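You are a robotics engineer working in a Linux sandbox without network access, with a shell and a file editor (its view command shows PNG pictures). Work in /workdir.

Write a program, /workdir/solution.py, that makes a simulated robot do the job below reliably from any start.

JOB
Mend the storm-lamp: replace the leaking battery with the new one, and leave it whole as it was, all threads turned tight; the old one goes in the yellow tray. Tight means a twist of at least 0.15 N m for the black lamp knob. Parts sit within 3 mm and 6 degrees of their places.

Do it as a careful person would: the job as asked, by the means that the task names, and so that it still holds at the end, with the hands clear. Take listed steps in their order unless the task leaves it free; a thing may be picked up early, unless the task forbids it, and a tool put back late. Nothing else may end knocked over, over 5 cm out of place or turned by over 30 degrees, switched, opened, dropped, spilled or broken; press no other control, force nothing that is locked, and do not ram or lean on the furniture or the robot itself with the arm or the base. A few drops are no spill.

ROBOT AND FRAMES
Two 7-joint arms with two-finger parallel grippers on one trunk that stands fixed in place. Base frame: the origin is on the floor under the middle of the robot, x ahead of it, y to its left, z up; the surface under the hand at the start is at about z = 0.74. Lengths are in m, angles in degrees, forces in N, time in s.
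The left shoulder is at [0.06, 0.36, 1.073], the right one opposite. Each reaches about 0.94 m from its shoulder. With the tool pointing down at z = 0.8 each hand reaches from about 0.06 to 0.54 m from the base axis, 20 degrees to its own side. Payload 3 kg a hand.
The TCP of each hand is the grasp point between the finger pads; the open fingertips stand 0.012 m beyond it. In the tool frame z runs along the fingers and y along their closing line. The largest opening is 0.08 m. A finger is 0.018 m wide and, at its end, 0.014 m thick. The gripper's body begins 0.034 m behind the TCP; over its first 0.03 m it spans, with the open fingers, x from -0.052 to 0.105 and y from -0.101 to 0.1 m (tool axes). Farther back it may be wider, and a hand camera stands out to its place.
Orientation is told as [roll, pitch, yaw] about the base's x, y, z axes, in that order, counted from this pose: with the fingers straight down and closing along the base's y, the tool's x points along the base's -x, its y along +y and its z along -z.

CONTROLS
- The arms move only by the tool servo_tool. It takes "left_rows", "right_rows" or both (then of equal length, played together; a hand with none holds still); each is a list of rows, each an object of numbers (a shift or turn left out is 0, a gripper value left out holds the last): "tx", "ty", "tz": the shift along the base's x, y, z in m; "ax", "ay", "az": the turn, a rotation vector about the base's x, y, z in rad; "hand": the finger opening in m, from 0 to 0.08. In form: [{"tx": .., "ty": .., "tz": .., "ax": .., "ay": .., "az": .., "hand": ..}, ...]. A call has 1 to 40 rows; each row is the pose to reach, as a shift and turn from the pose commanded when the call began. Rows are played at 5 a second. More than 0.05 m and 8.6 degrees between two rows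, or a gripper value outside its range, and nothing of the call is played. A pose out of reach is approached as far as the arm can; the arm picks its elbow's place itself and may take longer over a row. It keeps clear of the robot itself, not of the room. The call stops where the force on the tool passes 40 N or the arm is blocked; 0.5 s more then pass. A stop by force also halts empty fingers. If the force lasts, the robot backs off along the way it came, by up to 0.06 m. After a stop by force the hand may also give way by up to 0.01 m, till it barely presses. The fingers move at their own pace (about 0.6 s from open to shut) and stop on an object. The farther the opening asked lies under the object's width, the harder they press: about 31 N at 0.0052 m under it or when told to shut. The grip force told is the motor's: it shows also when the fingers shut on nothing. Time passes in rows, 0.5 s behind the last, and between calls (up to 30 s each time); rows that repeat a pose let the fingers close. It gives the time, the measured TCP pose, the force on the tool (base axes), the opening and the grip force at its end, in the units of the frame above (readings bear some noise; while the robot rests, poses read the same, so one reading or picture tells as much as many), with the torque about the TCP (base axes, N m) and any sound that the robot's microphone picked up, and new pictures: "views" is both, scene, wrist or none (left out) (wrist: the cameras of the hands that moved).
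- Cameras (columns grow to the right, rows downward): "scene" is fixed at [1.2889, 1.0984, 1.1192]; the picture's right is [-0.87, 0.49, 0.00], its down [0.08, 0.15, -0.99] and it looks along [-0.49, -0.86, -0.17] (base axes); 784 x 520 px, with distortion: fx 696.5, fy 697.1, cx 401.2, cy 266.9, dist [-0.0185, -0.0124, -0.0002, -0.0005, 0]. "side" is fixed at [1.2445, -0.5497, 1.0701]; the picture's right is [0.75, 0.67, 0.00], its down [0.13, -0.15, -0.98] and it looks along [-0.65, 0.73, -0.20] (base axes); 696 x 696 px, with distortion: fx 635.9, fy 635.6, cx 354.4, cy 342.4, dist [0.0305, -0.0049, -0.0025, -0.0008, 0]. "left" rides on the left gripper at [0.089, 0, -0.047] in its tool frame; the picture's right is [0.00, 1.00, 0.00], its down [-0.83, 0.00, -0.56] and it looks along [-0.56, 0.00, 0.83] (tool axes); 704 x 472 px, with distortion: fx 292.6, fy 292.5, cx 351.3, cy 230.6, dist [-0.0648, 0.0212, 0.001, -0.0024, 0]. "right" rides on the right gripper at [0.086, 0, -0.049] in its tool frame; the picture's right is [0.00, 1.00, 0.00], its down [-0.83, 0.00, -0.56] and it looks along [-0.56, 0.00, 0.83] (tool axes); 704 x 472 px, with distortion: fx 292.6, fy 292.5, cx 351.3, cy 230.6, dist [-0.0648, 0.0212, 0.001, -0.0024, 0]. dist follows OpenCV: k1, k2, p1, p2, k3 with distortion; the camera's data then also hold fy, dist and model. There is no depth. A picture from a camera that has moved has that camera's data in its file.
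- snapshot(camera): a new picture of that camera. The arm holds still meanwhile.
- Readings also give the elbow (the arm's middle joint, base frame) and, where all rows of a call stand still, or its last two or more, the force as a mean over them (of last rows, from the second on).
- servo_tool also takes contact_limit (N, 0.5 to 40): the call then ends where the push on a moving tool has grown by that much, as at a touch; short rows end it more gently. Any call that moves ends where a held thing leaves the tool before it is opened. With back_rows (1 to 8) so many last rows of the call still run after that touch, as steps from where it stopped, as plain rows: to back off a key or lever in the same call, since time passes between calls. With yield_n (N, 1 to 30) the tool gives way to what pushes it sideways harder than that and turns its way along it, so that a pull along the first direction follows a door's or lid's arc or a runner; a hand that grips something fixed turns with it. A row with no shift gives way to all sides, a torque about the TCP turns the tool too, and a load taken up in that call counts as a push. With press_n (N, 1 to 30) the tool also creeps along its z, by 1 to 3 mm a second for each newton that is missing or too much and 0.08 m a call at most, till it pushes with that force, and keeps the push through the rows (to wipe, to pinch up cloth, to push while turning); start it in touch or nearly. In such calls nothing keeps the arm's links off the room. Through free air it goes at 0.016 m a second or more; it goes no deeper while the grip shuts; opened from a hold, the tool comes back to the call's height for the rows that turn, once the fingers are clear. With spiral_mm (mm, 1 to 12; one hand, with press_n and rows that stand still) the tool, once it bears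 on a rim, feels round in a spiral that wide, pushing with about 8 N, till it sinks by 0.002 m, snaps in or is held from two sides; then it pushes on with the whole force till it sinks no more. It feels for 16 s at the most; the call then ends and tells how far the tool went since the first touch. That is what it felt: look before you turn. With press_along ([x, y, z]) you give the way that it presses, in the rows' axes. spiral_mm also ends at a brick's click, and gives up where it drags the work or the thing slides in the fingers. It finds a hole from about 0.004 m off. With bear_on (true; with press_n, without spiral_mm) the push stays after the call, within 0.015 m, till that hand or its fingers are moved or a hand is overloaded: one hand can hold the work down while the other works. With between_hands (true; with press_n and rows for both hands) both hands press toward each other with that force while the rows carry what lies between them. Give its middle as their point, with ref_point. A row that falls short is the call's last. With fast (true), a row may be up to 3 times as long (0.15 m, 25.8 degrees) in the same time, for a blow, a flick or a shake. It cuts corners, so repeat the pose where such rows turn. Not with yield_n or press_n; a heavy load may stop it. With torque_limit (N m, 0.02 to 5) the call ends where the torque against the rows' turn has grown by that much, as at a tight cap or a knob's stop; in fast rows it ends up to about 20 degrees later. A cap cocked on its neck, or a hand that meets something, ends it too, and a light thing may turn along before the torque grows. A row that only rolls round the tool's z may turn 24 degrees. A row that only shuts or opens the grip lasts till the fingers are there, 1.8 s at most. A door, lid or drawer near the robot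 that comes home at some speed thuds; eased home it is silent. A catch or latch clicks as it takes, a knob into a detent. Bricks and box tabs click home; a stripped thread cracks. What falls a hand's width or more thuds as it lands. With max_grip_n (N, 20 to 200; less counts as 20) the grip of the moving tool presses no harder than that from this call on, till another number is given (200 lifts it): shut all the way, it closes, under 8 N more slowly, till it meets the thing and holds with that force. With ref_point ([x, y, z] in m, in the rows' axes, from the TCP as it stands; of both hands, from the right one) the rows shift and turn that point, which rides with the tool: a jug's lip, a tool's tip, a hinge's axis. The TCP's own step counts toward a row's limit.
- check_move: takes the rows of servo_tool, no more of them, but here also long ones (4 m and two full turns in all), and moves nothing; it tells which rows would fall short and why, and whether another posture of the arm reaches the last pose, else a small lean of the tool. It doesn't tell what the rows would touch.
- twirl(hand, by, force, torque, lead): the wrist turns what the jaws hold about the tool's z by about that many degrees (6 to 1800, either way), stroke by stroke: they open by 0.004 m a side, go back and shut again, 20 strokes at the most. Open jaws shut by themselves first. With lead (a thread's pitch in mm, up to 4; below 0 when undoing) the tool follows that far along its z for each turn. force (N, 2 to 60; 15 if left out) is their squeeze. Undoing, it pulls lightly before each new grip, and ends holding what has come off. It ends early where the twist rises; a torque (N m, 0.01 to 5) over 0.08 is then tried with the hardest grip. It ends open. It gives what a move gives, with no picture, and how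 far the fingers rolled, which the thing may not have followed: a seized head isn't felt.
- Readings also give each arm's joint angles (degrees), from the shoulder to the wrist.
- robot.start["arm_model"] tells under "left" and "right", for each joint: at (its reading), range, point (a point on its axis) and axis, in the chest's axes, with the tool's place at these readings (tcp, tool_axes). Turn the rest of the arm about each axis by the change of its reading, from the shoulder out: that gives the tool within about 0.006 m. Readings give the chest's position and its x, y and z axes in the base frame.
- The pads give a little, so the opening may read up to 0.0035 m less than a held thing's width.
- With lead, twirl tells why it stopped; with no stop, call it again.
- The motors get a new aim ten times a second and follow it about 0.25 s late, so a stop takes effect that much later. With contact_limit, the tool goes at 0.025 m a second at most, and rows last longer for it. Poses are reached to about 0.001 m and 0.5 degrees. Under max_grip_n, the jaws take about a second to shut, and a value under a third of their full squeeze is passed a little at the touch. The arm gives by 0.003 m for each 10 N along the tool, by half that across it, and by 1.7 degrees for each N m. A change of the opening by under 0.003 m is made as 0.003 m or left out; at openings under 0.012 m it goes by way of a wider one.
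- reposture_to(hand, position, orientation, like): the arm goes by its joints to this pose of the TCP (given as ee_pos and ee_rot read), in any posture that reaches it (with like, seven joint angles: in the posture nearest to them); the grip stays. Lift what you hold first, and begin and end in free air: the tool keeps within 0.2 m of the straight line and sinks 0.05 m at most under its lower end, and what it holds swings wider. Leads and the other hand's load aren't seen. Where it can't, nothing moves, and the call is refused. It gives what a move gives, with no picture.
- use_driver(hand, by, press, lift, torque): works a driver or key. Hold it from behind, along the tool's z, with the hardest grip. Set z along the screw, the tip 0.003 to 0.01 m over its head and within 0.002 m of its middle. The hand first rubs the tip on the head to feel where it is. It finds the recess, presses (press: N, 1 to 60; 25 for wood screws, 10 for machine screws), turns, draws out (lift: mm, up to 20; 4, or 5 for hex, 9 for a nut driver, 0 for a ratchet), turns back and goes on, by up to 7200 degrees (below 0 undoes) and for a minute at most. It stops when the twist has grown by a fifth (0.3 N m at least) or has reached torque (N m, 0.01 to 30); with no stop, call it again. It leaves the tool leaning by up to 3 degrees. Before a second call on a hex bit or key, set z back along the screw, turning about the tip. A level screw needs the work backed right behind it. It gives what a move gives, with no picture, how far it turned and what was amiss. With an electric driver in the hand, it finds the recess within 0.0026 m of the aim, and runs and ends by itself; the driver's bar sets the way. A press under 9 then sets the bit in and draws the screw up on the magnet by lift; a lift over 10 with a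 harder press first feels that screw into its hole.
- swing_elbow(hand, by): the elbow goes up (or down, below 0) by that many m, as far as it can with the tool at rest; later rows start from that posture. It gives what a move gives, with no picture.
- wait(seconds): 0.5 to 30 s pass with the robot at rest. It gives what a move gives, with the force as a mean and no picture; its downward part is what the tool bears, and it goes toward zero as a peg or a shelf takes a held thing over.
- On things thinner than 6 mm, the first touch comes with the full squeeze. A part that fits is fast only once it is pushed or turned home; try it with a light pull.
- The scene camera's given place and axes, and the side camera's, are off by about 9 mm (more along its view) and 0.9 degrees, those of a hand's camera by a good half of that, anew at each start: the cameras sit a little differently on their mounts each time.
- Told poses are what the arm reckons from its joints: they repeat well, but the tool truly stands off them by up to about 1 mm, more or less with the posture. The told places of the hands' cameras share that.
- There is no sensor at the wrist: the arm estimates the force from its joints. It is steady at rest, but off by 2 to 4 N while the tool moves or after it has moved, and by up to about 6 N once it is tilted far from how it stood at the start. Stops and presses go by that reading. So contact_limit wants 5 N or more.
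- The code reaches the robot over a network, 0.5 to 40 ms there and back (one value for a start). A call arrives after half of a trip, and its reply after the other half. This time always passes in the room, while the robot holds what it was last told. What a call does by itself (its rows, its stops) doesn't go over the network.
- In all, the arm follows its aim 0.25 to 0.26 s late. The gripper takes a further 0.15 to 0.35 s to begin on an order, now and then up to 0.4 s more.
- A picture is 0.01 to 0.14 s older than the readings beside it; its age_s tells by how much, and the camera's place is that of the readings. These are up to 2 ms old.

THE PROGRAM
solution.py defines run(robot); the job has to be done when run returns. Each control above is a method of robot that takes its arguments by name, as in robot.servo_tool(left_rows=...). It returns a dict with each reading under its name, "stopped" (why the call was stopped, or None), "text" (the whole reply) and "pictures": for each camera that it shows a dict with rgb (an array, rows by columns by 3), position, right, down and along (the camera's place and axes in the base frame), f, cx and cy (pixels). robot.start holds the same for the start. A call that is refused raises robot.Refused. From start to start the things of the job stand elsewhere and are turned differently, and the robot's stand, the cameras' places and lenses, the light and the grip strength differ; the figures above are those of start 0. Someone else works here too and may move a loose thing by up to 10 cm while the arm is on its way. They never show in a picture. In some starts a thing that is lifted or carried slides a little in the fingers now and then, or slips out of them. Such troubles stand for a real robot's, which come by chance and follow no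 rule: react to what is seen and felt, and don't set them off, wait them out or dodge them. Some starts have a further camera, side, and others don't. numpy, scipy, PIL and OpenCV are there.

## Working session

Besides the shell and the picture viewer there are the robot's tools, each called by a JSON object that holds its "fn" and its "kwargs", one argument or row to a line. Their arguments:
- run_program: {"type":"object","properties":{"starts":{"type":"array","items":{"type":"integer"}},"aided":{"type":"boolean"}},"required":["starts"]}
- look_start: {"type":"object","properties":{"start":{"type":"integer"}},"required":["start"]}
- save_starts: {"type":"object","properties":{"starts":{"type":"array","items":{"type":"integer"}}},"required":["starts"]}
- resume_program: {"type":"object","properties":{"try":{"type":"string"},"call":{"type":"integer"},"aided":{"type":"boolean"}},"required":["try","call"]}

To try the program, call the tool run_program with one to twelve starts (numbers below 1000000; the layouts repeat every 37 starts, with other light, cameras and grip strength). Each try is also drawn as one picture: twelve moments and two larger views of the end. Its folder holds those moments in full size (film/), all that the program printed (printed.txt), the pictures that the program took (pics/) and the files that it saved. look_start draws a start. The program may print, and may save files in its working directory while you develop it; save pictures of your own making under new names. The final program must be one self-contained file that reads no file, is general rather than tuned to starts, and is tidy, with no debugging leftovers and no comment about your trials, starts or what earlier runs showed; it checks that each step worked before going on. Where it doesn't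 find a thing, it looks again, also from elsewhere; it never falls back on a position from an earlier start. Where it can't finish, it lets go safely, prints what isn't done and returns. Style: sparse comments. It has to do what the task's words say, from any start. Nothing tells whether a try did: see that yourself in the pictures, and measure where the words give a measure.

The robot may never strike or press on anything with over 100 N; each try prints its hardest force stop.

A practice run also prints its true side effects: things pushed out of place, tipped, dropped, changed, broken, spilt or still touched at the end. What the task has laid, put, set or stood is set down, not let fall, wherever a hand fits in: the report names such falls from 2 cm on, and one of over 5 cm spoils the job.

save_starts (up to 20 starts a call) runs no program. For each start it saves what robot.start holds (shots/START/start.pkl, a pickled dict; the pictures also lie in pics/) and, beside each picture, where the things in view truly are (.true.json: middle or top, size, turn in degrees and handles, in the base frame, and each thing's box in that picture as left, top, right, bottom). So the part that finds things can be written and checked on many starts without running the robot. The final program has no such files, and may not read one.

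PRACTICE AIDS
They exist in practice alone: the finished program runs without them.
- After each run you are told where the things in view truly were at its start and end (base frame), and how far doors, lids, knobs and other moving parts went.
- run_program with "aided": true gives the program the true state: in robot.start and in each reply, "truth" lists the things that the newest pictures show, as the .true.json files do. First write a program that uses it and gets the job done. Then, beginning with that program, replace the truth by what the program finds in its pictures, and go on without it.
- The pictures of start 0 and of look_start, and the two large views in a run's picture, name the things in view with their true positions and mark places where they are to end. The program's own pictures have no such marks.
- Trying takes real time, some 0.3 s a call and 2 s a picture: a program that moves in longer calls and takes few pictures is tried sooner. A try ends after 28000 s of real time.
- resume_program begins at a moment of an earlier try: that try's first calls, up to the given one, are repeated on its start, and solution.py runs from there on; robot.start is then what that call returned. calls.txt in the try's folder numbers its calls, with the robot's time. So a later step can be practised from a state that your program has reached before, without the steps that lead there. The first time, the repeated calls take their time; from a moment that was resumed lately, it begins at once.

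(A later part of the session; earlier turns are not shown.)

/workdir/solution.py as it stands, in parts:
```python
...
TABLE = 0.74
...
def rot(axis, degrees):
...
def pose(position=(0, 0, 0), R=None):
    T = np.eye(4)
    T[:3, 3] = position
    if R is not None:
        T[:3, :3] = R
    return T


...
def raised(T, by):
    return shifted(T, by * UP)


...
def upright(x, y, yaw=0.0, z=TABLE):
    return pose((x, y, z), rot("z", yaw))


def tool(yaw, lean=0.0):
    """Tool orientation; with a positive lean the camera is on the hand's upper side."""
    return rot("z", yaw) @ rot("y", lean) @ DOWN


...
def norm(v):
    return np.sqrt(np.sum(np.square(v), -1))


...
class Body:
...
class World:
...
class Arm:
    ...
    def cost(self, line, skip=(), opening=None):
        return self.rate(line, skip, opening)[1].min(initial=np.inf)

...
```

{"fn": "run_program", "kwargs": {
  "starts": [111,114,122,124,130,137,145,118,134,140],
  "aided": true
}}

```text
start 111: the program ran to its end; ended at 43 s after 32 calls; force stops 0; side effects: none; picture: runs/019_start111/film.png
truly, at the start (base frame, m): storm lamp base middle [0.756, 0.13, 0.831], turned 61.0 degrees; new battery middle [0.736, 0.371, 0.762], turned 80.0 degrees; red lamp housing middle [0.756, 0.13, 0.816], turned 61.0 degrees; frosted lamp globe middle [0.756, 0.13, 0.845], turned 61.0 degrees; red lamp hood middle [0.756, 0.13, 0.893], turned 61.0 degrees; black lamp knob middle [0.756, 0.13, 0.923], turned 61.0 degrees; scrap top [0.764, -0.155, 0.744], turned 61.0 degrees; small orange t-shirt middle [0.588, -0.246, 0.773], its own corners (two of the hem, then the upper outer ends) [[0.653, -0.24, 0.741], [0.605, -0.244, 0.741], [0.555, -0.146, 0.741], [0.642, -0.319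, 0.741]], the middle of its top edge [0.508, -0.233, 0.742], 19% lying open; yellow tray middle [0.764, -0.155, 0.751], turned 61.0 degrees; storm lamp leaflet middle [0.486, 0.135, 0.873], turned 95.0 degrees
truly, at the end (base frame, m): storm lamp base middle [0.756, 0.13, 0.831], turned 61.0 degrees; new battery middle [0.736, 0.371, 0.762], turned 80.0 degrees; red lamp housing middle [0.756, 0.13, 0.816], turned 61.0 degrees; frosted lamp globe middle [0.756, 0.13, 0.845], turned 61.0 degrees; red lamp hood middle [0.756, 0.13, 0.893], turned 61.0 degrees; black lamp knob middle [0.756, 0.13, 0.923], turned 61.0 degrees; scrap top [0.764, -0.155, 0.744], turned 61.0 degrees; storm lamp leaflet middle [0.486, 0.135, 0.873], turned 95.0 degrees; battery board middle [0.79, 0.397, 0.744], turned 95.0 degrees; yellow tray middle [0.764, -0.155, 0.751], turned 61.0 degrees

start 114: the program ran to its end; ended at 43 s after 32 calls; force stops 0; side effects: none; picture: runs/019_start114/film.png
truly, at the start (base frame, m): storm lamp base middle [0.776, 0.103, 0.831], turned 100.0 degrees; new battery middle [0.721, 0.542, 0.762], turned 28.0 degrees; red lamp housing middle [0.776, 0.103, 0.816], turned 100.0 degrees; frosted lamp globe middle [0.776, 0.103, 0.845], turned 100.0 degrees; red lamp hood middle [0.776, 0.103, 0.893], turned 100.0 degrees; black lamp knob middle [0.776, 0.103, 0.923], turned 100.0 degrees; scrap top [0.838, -0.077, 0.744], turned 104.0 degrees; storm lamp leaflet middle [0.561, 0.201, 0.873], turned 88.0 degrees; small orange t-shirt middle [0.588, -0.146, 0.773], its own corners (two of the hem, then the upper outer ends) [[0.653, -0.14, 0.741], [0.605, -0.144, 0.741], [0.555, -0.046, 0.741], [0.642, -0.219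, 0.741]], the middle of its top edge [0.508, -0.133, 0.742], 19% lying open
truly, at the end (base frame, m): storm lamp base middle [0.776, 0.103, 0.831], turned 100.0 degrees; new battery middle [0.721, 0.542, 0.762], turned 28.0 degrees; red lamp housing middle [0.776, 0.103, 0.816], turned 100.0 degrees; frosted lamp globe middle [0.776, 0.103, 0.845], turned 100.0 degrees; red lamp hood middle [0.776, 0.103, 0.893], turned 100.0 degrees; black lamp knob middle [0.776, 0.103, 0.923], turned 100.0 degrees; scrap top [0.838, -0.077, 0.744], turned 104.0 degrees; storm lamp leaflet middle [0.561, 0.201, 0.873], turned 88.0 degrees; yellow tray middle [0.838, -0.077, 0.751], turned 104.0 degrees; small orange t-shirt middle [0.588, -0.146, 0.773], its own corners (two of the hem, then the upper outer ends) [[0.653, -0.14, 0.741], [0.605, -0.144, 0.741], [0.555, -0.046, 0.741], [0.642, -0.219, 0.741]], the middle of its top edge [0.508, -0.133, 0.742], 19% lying open; battery board middle [0.773, 0.48, 0.744], turned 106.0 degrees

start 122: the program ran to its end; ended at 41 s after 32 calls; force stops 0; side effects: none; picture: runs/019_start122/film.png
truly, at the start (base frame, m): storm lamp base middle [0.82, 0.202, 0.831], turned 46.0 degrees; new battery middle [0.833, 0.407, 0.757], turned -159.0 degrees; red lamp housing middle [0.82, 0.202, 0.816], turned 46.0 degrees; frosted lamp globe middle [0.82, 0.202, 0.845], turned 46.0 degrees; red lamp hood middle [0.82, 0.202, 0.893], turned 46.0 degrees; black lamp knob middle [0.82, 0.202, 0.923], turned 46.0 degrees; scrap top [0.823, -0.082, 0.744], turned 105.0 degrees; small orange t-shirt middle [0.588, -0.146, 0.773], its own corners (two of the hem, then the upper outer ends) [[0.653, -0.14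, 0.741], [0.605, -0.144, 0.741], [0.555, -0.046, 0.741], [0.642, -0.219, 0.741]], the middle of its top edge [0.508, -0.133, 0.742], 19% lying open; storm lamp leaflet middle [0.583, 0.205, 0.873], turned 78.0 degrees; yellow tray middle [0.823, -0.082, 0.751], turned 105.0 degrees
truly, at the end (base frame, m): storm lamp base middle [0.82, 0.202, 0.831], turned 46.0 degrees; new battery middle [0.833, 0.407, 0.757], turned -159.0 degrees; red lamp housing middle [0.82, 0.202, 0.816], turned 46.0 degrees; frosted lamp globe middle [0.82, 0.202, 0.845], turned 46.0 degrees; red lamp hood middle [0.82, 0.202, 0.893], turned 46.0 degrees; black lamp knob middle [0.82, 0.202, 0.923], turned 46.0 degrees; scrap top [0.823, -0.082, 0.744], turned 105.0 degrees; storm lamp leaflet middle [0.583, 0.205, 0.873], turned 78.0 degrees; yellow tray middle [0.823, -0.082, 0.751], turned 105.0 degrees; battery board middle [0.803, 0.54, 0.744], turned 101.0 degrees

start 124: the program ran to its end; ended at 44 s after 32 calls; force stops 0; side effects: none; picture: runs/019_start124/film.png
truly, at the start (base frame, m): storm lamp base middle [0.678, 0.076, 0.831], turned 112.0 degrees; new battery middle [0.783, 0.203, 0.757], turned -35.0 degrees; red lamp housing middle [0.678, 0.076, 0.816], turned 112.0 degrees; frosted lamp globe middle [0.678, 0.076, 0.845], turned 112.0 degrees; red lamp hood middle [0.678, 0.076, 0.893], turned 112.0 degrees; black lamp knob middle [0.678, 0.076, 0.923], turned 112.0 degrees; scrap top [0.783, -0.255, 0.744], turned 97.0 degrees; small orange t-shirt middle [0.588, -0.346, 0.773], its own corners (two of the hem, then the upper outer ends) [[0.653, -0.34, 0.741], [0.605, -0.344, 0.741], [0.555, -0.246, 0.741], [0.642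, -0.419, 0.741]], the middle of its top edge [0.508, -0.333, 0.742], 19% lying open; storm lamp leaflet middle [0.483, 0.089, 0.873], turned 90.0 degrees; yellow tray middle [0.783, -0.255, 0.751], turned 97.0 degrees; battery board middle [0.771, 0.318, 0.744], turned 120.0 degrees
truly, at the end (base frame, m): storm lamp base middle [0.678, 0.076, 0.831], turned 112.0 degrees; new battery middle [0.783, 0.203, 0.757], turned -35.0 degrees; red lamp housing middle [0.678, 0.076, 0.816], turned 112.0 degrees; frosted lamp globe middle [0.678, 0.076, 0.845], turned 112.0 degrees; red lamp hood middle [0.678, 0.076, 0.893], turned 112.0 degrees; black lamp knob middle [0.678, 0.076, 0.923], turned 112.0 degrees; scrap top [0.783, -0.255, 0.744], turned 97.0 degrees; storm lamp leaflet middle [0.483, 0.089, 0.873], turned 90.0 degrees; battery board middle [0.771, 0.318, 0.744], turned 120.0 degrees; yellow tray middle [0.783, -0.255, 0.751], turned 97.0 degrees

start 130: the program ran to its end; ended at 41 s after 27 calls; force stops 0; side effects: none; picture: runs/019_start130/film.png
truly, at the start (base frame, m): storm lamp base middle [0.854, 0.3, 0.831], turned 133.0 degrees; new battery middle [0.911, 0.435, 0.757], turned 62.0 degrees; red lamp housing middle [0.854, 0.3, 0.816], turned 133.0 degrees; frosted lamp globe middle [0.854, 0.3, 0.845], turned 133.0 degrees; red lamp hood middle [0.854, 0.3, 0.893], turned 133.0 degrees; black lamp knob middle [0.854, 0.3, 0.923], turned 133.0 degrees; scrap top [0.833, -0.144, 0.744], turned 112.0 degrees; small orange t-shirt middle [0.638, -0.196, 0.773], its own corners (two of the hem, then the upper outer ends) [[0.703, -0.19, 0.741], [0.655, -0.194, 0.741], [0.605, -0.096, 0.741], [0.692,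 -0.269, 0.741]], the middle of its top edge [0.558, -0.183, 0.742], 19% lying open; storm lamp leaflet middle [0.535, 0.245, 0.873], turned 94.0 degrees; yellow tray middle [0.833, -0.144, 0.751], turned 112.0 degrees
truly, at the end (base frame, m): storm lamp base middle [0.854, 0.3, 0.831], turned 133.0 degrees; new battery middle [0.911, 0.435, 0.757], turned 62.0 degrees; red lamp housing middle [0.854, 0.3, 0.816], turned 133.0 degrees; frosted lamp globe middle [0.854, 0.3, 0.845], turned 133.0 degrees; red lamp hood middle [0.854, 0.3, 0.893], turned 133.0 degrees; black lamp knob middle [0.854, 0.3, 0.923], turned 133.0 degrees; scrap top [0.833, -0.144, 0.744], turned 112.0 degrees; battery board middle [0.828, 0.509, 0.744], turned 91.0 degrees; storm lamp leaflet middle [0.535, 0.245, 0.873], turned 94.0 degrees
skip 60 15 the left arm can't reach [0.83 0.27 1.03]
skip -30 0 the left arm can't reach [0.85 0.3  0.99]
skip -120 0 the left arm can't reach [0.85 0.3  0.99]

start 137: the program ran to its end; ended at 44 s after 31 calls; force stops 0; side effects: none; picture: runs/019_start137/film.png
truly, at the start (base frame, m): storm lamp base middle [0.761, 0.007, 0.831], turned 122.0 degrees; new battery middle [0.871, 0.284, 0.757], turned -99.0 degrees; red lamp housing middle [0.761, 0.007, 0.816], turned 122.0 degrees; frosted lamp globe middle [0.761, 0.007, 0.845], turned 122.0 degrees; red lamp hood middle [0.761, 0.007, 0.893], turned 122.0 degrees; black lamp knob middle [0.761, 0.007, 0.923], turned 122.0 degrees; scrap top [0.836, -0.196, 0.744], turned 57.0 degrees; storm lamp leaflet middle [0.507, 0.183, 0.873], turned 83.0 degrees; small orange t-shirt middle [0.588, -0.296, 0.773], its own corners (two of the hem, then the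 upper outer ends) [[0.653, -0.29, 0.741], [0.605, -0.294, 0.741], [0.555, -0.196, 0.741], [0.642, -0.369, 0.741]], the middle of its top edge [0.508, -0.283, 0.742], 19% lying open; battery board middle [0.855, 0.393, 0.744], turned 93.0 degrees
truly, at the end (base frame, m): storm lamp base middle [0.761, 0.007, 0.831], turned 122.0 degrees; new battery middle [0.871, 0.284, 0.757], turned -99.0 degrees; red lamp housing middle [0.761, 0.007, 0.816], turned 122.0 degrees; frosted lamp globe middle [0.761, 0.007, 0.845], turned 122.0 degrees; red lamp hood middle [0.761, 0.007, 0.893], turned 122.0 degrees; black lamp knob middle [0.761, 0.007, 0.923], turned 122.0 degrees; scrap top [0.836, -0.196, 0.744], turned 57.0 degrees; yellow tray middle [0.836, -0.196, 0.751], turned 57.0 degrees; storm lamp leaflet middle [0.507, 0.183, 0.873], turned 83.0 degrees; small orange t-shirt middle [0.588, -0.296, 0.773], its own corners (two of the hem, then the upper outer ends) [[0.653, -0.29, 0.741], [0.605, -0.294, 0.741], [0.555, -0.196, 0.741], [0.642, -0.369, 0.741]], the middle of its top edge [0.508, -0.283, 0.742], 19% lying open

start 145: the program ran to its end; ended at 43 s after 30 calls; force stops 0; side effects: none; picture: runs/019_start145/film.png
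truly, at the start (base frame, m): storm lamp base middle [0.845, 0.308, 0.831], turned 117.0 degrees; new battery middle [0.818, 0.541, 0.765], turned -162.0 degrees; red lamp housing middle [0.845, 0.308, 0.816], turned 117.0 degrees; frosted lamp globe middle [0.845, 0.308, 0.845], turned 117.0 degrees; red lamp hood middle [0.845, 0.308, 0.893], turned 117.0 degrees; black lamp knob middle [0.845, 0.308, 0.923], turned 117.0 degrees; scrap top [0.852, -0.1, 0.744], turned 103.0 degrees; storm lamp leaflet middle [0.579, 0.344, 0.873], turned 77.0 degrees; small orange t-shirt middle [0.638, -0.146, 0.773], its own corners (two of the hem, then the upper outer ends) [[0.703, -0.14, 0.741], [0.655, -0.144, 0.741], [0.605, -0.046, 0.741], [0.692, -0.219, 0.741]], the middle of its top edge [0.558, -0.133, 0.742], 19% lying open
truly, at the end (base frame, m): storm lamp base middle [0.845, 0.308, 0.831], turned 117.0 degrees; new battery middle [0.818, 0.541, 0.765], turned -162.0 degrees; red lamp housing middle [0.845, 0.308, 0.816], turned 117.0 degrees; frosted lamp globe middle [0.845, 0.308, 0.845], turned 117.0 degrees; red lamp hood middle [0.845, 0.308, 0.893], turned 117.0 degrees; black lamp knob middle [0.845, 0.308, 0.923], turned 117.0 degrees; scrap top [0.852, -0.1, 0.744], turned 103.0 degrees; storm lamp leaflet middle [0.579, 0.344, 0.873], turned 77.0 degrees; battery board middle [0.83, 0.534, 0.744], turned 123.0 degrees
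skip 60 15 the left arm can't reach [0.82 0.27 1.03]

start 118: the program ran to its end; ended at 44 s after 32 calls; force stops 0; side effects: none; picture: runs/019_start118/film.png
truly, at the start (base frame, m): storm lamp base middle [0.691, -0.134, 0.831], turned -57.0 degrees; new battery middle [0.818, -0.343, 0.757], turned 2.0 degrees; red lamp housing middle [0.691, -0.134, 0.816], turned -57.0 degrees; frosted lamp globe middle [0.691, -0.134, 0.845], turned -57.0 degrees; red lamp hood middle [0.691, -0.134, 0.893], turned -57.0 degrees; black lamp knob middle [0.691, -0.134, 0.923], turned -57.0 degrees; scrap top [0.759, 0.115, 0.744], turned -100.0 degrees; battery board middle [0.761, -0.499, 0.744], turned -51.0 degrees; yellow tray middle [0.759, 0.115, 0.751], turned -100.0 degrees
truly, at the end (base frame, m): storm lamp base middle [0.691, -0.134, 0.831], turned -57.0 degrees; new battery middle [0.818, -0.343, 0.757], turned 2.0 degrees; red lamp housing middle [0.691, -0.134, 0.816], turned -57.0 degrees; frosted lamp globe middle [0.691, -0.134, 0.845], turned -57.0 degrees; red lamp hood middle [0.691, -0.134, 0.893], turned -57.0 degrees; black lamp knob middle [0.691, -0.134, 0.923], turned -57.0 degrees; scrap top [0.759, 0.115, 0.744], turned -100.0 degrees; storm lamp leaflet middle [0.99, -0.221, 0.873], turned -78.0 degrees; yellow tray middle [0.759, 0.115, 0.751], turned -100.0 degrees; battery board middle [0.761, -0.499, 0.744], turned -51.0 degrees

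start 134: the program ran to its end; ended at 43 s after 33 calls; force stops 0; side effects: none; picture: runs/019_start134/film.png
truly, at the start (base frame, m): storm lamp base middle [0.634, -0.16, 0.831], turned -108.0 degrees; new battery middle [0.683, -0.419, 0.765], turned 7.0 degrees; red lamp housing middle [0.634, -0.16, 0.816], turned -108.0 degrees; frosted lamp globe middle [0.634, -0.16, 0.845], turned -108.0 degrees; red lamp hood middle [0.634, -0.16, 0.893], turned -108.0 degrees; black lamp knob middle [0.634, -0.16, 0.923], turned -108.0 degrees; scrap top [0.708, 0.198, 0.744], turned -89.0 degrees; yellow tray middle [0.708, 0.198, 0.751], turned -89.0 degrees; battery board middle [0.733, -0.375, 0.744], turned -105.0 degrees
truly, at the end (base frame, m): storm lamp base middle [0.634, -0.16, 0.831], turned -108.0 degrees; new battery middle [0.683, -0.419, 0.765], turned 7.0 degrees; red lamp housing middle [0.634, -0.16, 0.816], turned -108.0 degrees; frosted lamp globe middle [0.634, -0.16, 0.845], turned -108.0 degrees; red lamp hood middle [0.634, -0.16, 0.893], turned -108.0 degrees; black lamp knob middle [0.634, -0.16, 0.923], turned -108.0 degrees; scrap top [0.708, 0.198, 0.744], turned -89.0 degrees; battery board middle [0.733, -0.375, 0.744], turned -105.0 degrees; storm lamp leaflet middle [0.974, -0.076, 0.873], turned -103.0 degrees; yellow tray middle [0.708, 0.198, 0.751], turned -89.0 degrees

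start 140: the program ran to its end; ended at 44 s after 32 calls; force stops 0; side effects: none; picture: runs/019_start140/film.png
truly, at the start (base frame, m): storm lamp base middle [0.736, -0.174, 0.831], turned -152.0 degrees; new battery middle [0.686, -0.329, 0.757], turned 111.0 degrees; red lamp housing middle [0.736, -0.174, 0.816], turned -152.0 degrees; frosted lamp globe middle [0.736, -0.174, 0.845], turned -152.0 degrees; red lamp hood middle [0.736, -0.174, 0.893], turned -152.0 degrees; black lamp knob middle [0.736, -0.174, 0.923], turned -152.0 degrees; scrap top [0.774, 0.253, 0.744], turned -112.0 degrees; battery board middle [0.778, -0.358, 0.744], turned -93.0 degrees
truly, at the end (base frame, m): storm lamp base middle [0.736, -0.174, 0.831], turned -152.0 degrees; new battery middle [0.686, -0.329, 0.757], turned 111.0 degrees; red lamp housing middle [0.736, -0.174, 0.816], turned -152.0 degrees; frosted lamp globe middle [0.736, -0.174, 0.845], turned -152.0 degrees; red lamp hood middle [0.736, -0.174, 0.893], turned -152.0 degrees; black lamp knob middle [0.736, -0.174, 0.923], turned -152.0 degrees; scrap top [0.774, 0.253, 0.744], turned -112.0 degrees; battery board middle [0.778, -0.358, 0.744], turned -93.0 degrees; storm lamp leaflet middle [1.005, -0.077, 0.873], turned -85.0 degrees
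```

```bash
cd /workdir && cat > dev/db.py <<'EOF'
import json,glob,pickle,re,os
def build():
    D={}
    for s in range(40):
        for f in glob.glob(f'/workdir/shots/{s}/pics/*.true.json'):
            for t in json.load(open(f))['things']: D.setdefault(s%37,{})[t['name']]=t
    for f in glob.glob('/workdir/runs/01[89]_*/shots.pkl'):
        s=int(re.search(r'start(\d+)',f).group(1))%37
        for n,t in pickle.load(open(f,'rb'))['truth'].items(): D[s].setdefault(n,t)
    def put(s,n,x,y,yaw): D[s].setdefault(n,dict(centre=[x,y,0],yaw=yaw))
    put(7,'storm lamp leaflet',.99,-.221,-78);put(23,'storm lamp leaflet',.974,-.076,-103);put(29,'storm lamp leaflet',1.005,-.077,-85)
    put(0,'battery board',.79,.397,95);put(3,'battery board',.773,.48,106);put(11,'battery board',.803,.54,101);put(19,'battery board',.828,.509,91);put(34,'battery board',.83,.534,123)
    json.dump(D,open('/workdir/dev/layouts.json','w'))
def layout(s): return json.load(open('/workdir/dev/layouts.json'))[str(s%37)]
if __name__=='__main__': build()
EOF
python dev/db.py; cat > dev/f1.py <<'EOF'
import sys,pickle,time; sys.path[:0]=['.','dev']
from solution import *
from db import layout
class R: start=pickle.load(open('shots/0/start.pkl','rb'))
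def ch(c): return ' ' if not np.isfinite(c) else str(min(9,int(c*10)))
for s in range(37):
    th=layout(s); w=World(); w.floor=TABLE; c=th['storm lamp base']['centre']; side='left' if c[1]>-0.03 else 'right'
    a=Arm(R,side,w); o=a.outward
    lf=th.get('storm lamp leaflet',dict(centre=[1.0,c[1]],yaw=-90)); w.bodies['leaflet']=Body('leaflet',upright(*lf['centre'][:2],lf['yaw']))
    L=upright(c[0],c[1]); az=np.arange(-180,180,15)*o
    kn=''.join(ch(a.cost([L@pose((0,0,.215),tool(y))]+[L@pose((0,0,.188),tool(y+d)) for d in (0,90,180,270)],('table',),0.05)) for y in ([-210,-195,-180,-165] if o>0 else [-90,-75,-60,-45]))
    hd=min(a.cost([L@pose((0,0,.228),tool(y)),L@pose((0,0,.17),tool(y))],(),0.05) for y in az)
    ho=''.join(ch(a.cost([L@pose((0,0,.29),tool(y,38)),L@pose((0,0,.119),tool(y,38))],(),0.05)) for y in az)
    ba=''.join(ch(a.cost([L@pose((0,0,0),rot('z',y))@pose((x,0,z),tool(180,-35)) for x,z in ((.085,.09),(.027,.075),(.027,.052))],('table',),0.06)) for y in az)
    b=th['new battery']; B=upright(*b['centre'][:2],b['yaw'],b['centre'][2]-.017)
    for n,z in (('base',0),('housing',.026),('globe',.068),('hood',.136),('knob',.171)): w.bodies[n]=Body(n,raised(L,z))
    res=sorted((a.cost([raised(B@pose((0,0,.024),tool(y,l)),0.05),B@pose((0,0,.024),tool(y,l))],('table',),0.06)+abs(l)/300,y,l) for y in (0,90,180,270) for l in (0,15,-15,30,-30,45))
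    t=th['scrap']; Tt=upright(*t['top'][:2],t['yaw'],.744); a2=Arm(R,'right' if o>0 else 'left',w)
    tr=min((a2.cost([raised(Tt@pose((0,0,.024),tool(y,l)),0.05),Tt@pose((0,0,.024),tool(y,l))],('table',),0.06)+abs(l)/300,y,l) for y in (0,90,180,270) for l in (0,15,-15,30,-30,45))
    print(f"{s:2d} {c[0]:.2f},{c[1]:5.2f} y{th['storm lamp base']['yaw']*o:4.0f} kn[{kn}] hd {hd:.2f} ho[{ho[:12]}:{ho[12:18]}:{ho[18:]}] ba[{ba[:12]}:{ba[12:18]}:{ba[18:]}] new {res[0][0]:.2f} l{res[0][2]} d{norm(B[:2,3]-a.kin.shoulder[:2]):.2f} tray {tr[0]:.2f} l{tr[2]} d{norm(Tt[:2,3]-a2.kin.shoulder[:2]):.2f}")
EOF
time python dev/f1.py
```

```text
 0 0.76, 0.13 y  61 kn[0001] hd 0.02 ho[0000001     :    10:000000] ba[  3113      :     1:000115] new 0.03 l0 d0.68 tray 0.09 l0 d0.73
 1 0.77, 0.17 y 157 kn[0000] hd 0.01 ho[0000001     :    10:004110] ba[   613      :     1:0136  ] new 0.14 l0 d0.67 tray 0.07 l0 d0.72
 2 0.83, 0.17 y 108 kn[2222] hd 0.30 ho[00001       :      :101210] ba[  314       :      :22357 ] new 0.18 l0 d0.70 tray 0.20 l-15 d0.80
 3 0.78, 0.10 y 100 kn[0001] hd 0.04 ho[000001      :     0:003100] ba[   32       :     1:13    ] new 0.04 l0 d0.69 tray 0.36 l30 d0.83
 4 0.69, 0.23 y  95 kn[0000] hd 0.00 ho[00000000001 : 00000:015300] ba[    423     :   100:17    ] new 0.04 l0 d0.68 tray 0.10 l0 d0.74
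 5 0.82, 0.25 y 101 kn[0000] hd 0.05 ho[1000003     :     2:13   3] ba[    23      :      :6     ] new 0.43 l15 d0.79 tray 0.28 l-30 d0.82
 6 0.76, 0.15 y 111 kn[0000] hd 0.01 ho[0000001     :    10:015210] ba[   623      :     1:15    ] new 0.29 l-15 d0.80 tray 0.17 l-15 d0.78
 7 0.69,-0.13 y  57 kn[0000] hd 0.00 ho[000000001   :  0000:000000] ba[0000013     :   100:000000] new 0.15 l-15 d0.76 tray 0.10 l0 d0.74
 8 0.74, 0.30 y  99 kn[0000] hd 0.00 ho[000000000   :   100:000000] ba[   51129    :    30:00134 ] new 0.45 l15 d0.81 tray 0.21 l-15 d0.79
 9 0.72, 0.13 y  90 kn[0000] hd 0.00 ho[00000001    :   000:001000] ba[  53126     :    10:0123  ] new 0.17 l-15 d0.78 tray 0.15 l-15 d0.77
10 0.76,-0.12 y  65 kn[0000] hd 0.02 ho[0000002     :    10:000000] ba[000012      :     1:000000] new 0.12 l0 d0.75 tray 0.08 l0 d0.72
11 0.82, 0.20 y  46 kn[1001] hd 0.07 ho[000001      :     3:127531] ba[  4125      :      :5     ] new 0.36 l15 d0.77 tray 0.25 l15 d0.81
12 0.82, 0.13 y  52 kn[1112] hd 0.16 ho[00001       :      :100100] ba[   33       :      :110112] new 0.32 l-30 d0.82 tray 0.19 l0 d0.77
13 0.68, 0.08 y 112 kn[0000] hd 0.00 ho[00000001    :  0000:001000] ba[    33      :   100:034   ] new 0.12 l0 d0.74 tray 0.09 l0 d0.73
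14 0.84, 0.28 y  57 kn[1001] hd 0.09 ho[000001      :      :100010] ba[310113      :      :211  3] new 0.48 l-30 d0.81 tray 0.20 l-15 d0.80
15 0.74,-0.08 y  76 kn[0000] hd 0.01 ho[000000      :    00:000000] ba[000013      :    10:000000] new 0.27 l0 d0.77 tray 0.05 l0 d0.70
16 0.80, 0.13 y  39 kn[0001] hd 0.07 ho[000002      :     1:002210] ba[    3       :     3:13    ] new 0.29 l15 d0.81 tray 0.09 l0 d0.73
17 0.75, 0.11 y  60 kn[0001] hd 0.01 ho[0000001     :    00:001000] ba[   114      :    20:0021  ] new 0.22 l-15 d0.80 tray 0.12 l0 d0.75
18 0.69,-0.11 y 126 kn[0000] hd 0.00 ho[00000000    :  0000:000000] ba[0000114     :   100:000000] new 0.03 l0 d0.67 tray 0.08 l0 d0.72
19 0.85, 0.30 y 133 kn[2222] hd 0.26 ho[000001      :      : 10010] ba[000113      :      : 11011] new 1.06 l45 d0.85 tray 0.22 l-15 d0.80
20 0.74, 0.19 y 130 kn[0000] hd 0.00 ho[00000001    :   100:000000] ba[  61124     :    10:00136 ] new 0.28 l-30 d0.81 tray 0.20 l15 d0.79
21 0.71, 0.20 y 123 kn[0000] hd 0.00 ho[000000001   :  1000:000000] ba[    113     :    00:0033  ] new 0.17 l-15 d0.78 tray 0.19 l-15 d0.79
22 0.70, 0.15 y  51 kn[0000] hd 0.00 ho[000000001   :  0000:001000] ba[    228     :   200:0127  ] new 0.40 l15 d0.81 tray 0.15 l-15 d0.77
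23 0.63,-0.16 y 108 kn[0000] hd 0.00 ho[000000000000:000000:000000] ba[000001223   : 31000:000000] new 0.01 l0 d0.63 tray 0.03 l0 d0.67
24 0.77,-0.13 y  65 kn[0000] hd 0.03 ho[000000      :    10:000000] ba[000013      :     1:000000] new 0.03 l0 d0.66 tray 0.02 l0 d0.65
25 0.84, 0.21 y 134 kn[3333] hd inf ho[00001       :      :100110] ba[22112       :      :311111] new 0.14 l-15 d0.75 tray 0.16 l-15 d0.76
26 0.76, 0.01 y 122 kn[111 ] hd 0.10 ho[00001       :     1:001000] ba[ 2126       :     1:11122 ] new 0.28 l-15 d0.81 tray 0.22 l-15 d0.79
27 0.77, 0.04 y  72 kn[001 ] hd 0.09 ho[00001       :     1:001100] ba[  525       :     2:1147  ] new 0.22 l-15 d0.80 tray 0.33 l30 d0.84
28 0.71,-0.12 y  60 kn[0000] hd 0.00 ho[00000002    :   000:000000] ba[0000125     :    10:000000] new 0.16 l-15 d0.77 tray 0.02 l0 d0.65
29 0.74,-0.17 y 152 kn[0000] hd 0.00 ho[00000001    :   100:000000] ba[0000013     :    10:000000] new 0.03 l0 d0.63 tray 0.07 l0 d0.72
30 0.75,-0.08 y 110 kn[0000] hd 0.02 ho[000001      :    10:000000] ba[000013      :    31:000000] new 0.04 l0 d0.68 tray 0.15 l-15 d0.77
31 0.64,-0.20 y 124 kn[0000] hd 0.00 ho[000000000000:000000:000000] ba[0000002222  : 20000:000000] new 0.21 l0 d0.76 tray 0.10 l0 d0.74
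32 0.69,-0.14 y  68 kn[0000] hd 0.00 ho[000000001   : 20000:000000] ba[0000013     :   100:000000] new 0.03 l0 d0.67 tray 0.12 l0 d0.75
33 0.75, 0.23 y  70 kn[0000] hd 0.00 ho[00000000    :   200:002210] ba[    214     :    20:03    ] new 0.45 l-30 d0.81 tray 0.08 l0 d0.73
34 0.84, 0.31 y 117 kn[1111] hd 0.11 ho[000001      :      :211231] ba[ 20113      :      :64    ] new 0.39 l0 d0.78 tray 0.31 l-30 d0.83
35 0.73,-0.14 y  61 kn[0000] hd 0.00 ho[00000001    :   100:000000] ba[0000114     :    10:000000] new 0.02 l0 d0.66 tray 0.10 l0 d0.74
36 0.74, 0.13 y  81 kn[0000] hd 0.01 ho[0000001     :   200:000000] ba[  2013      :    10:00237 ] new 0.16 l-15 d0.77 tray 0.09 l0 d0.73
real	0m14.242s
user	0m14.351s
sys	0m0.042s
```

```bash
cd /workdir && python - <<'EOF'
import pickle,cv2,numpy as np
def crop(n,x0,y0,x1,y1):
    im=pickle.load(open(f'dev/all/{n}.pkl','rb'))['pic']['rgb'][y0:y1,x0:x1,::-1]
    im=(255*(im/255.)**0.6).astype(np.uint8)
    im=cv2.resize(im,(480,480),interpolation=cv2.INTER_CUBIC); cv2.putText(im,n,(3,14),0,0.5,(0,255,0),1); return im
ims=[crop('011_f0',220,90,480,350),crop('006_hood_low',210,190,490,470),crop('006_knob_low',270,290,430,450),crop('006_hood_low',560,230,700,370),
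     crop('009_housing_low',220,210,470,460),crop('009_d1',60,200,280,420),crop('009_d1',260,160,440,340),crop('011_f4',260,180,440,360)]
cv2.imwrite('dev/m.png',np.vstack([np.hstack(ims[:4]),np.hstack(ims[4:])]))
EOF
```

```text
(no output)
```

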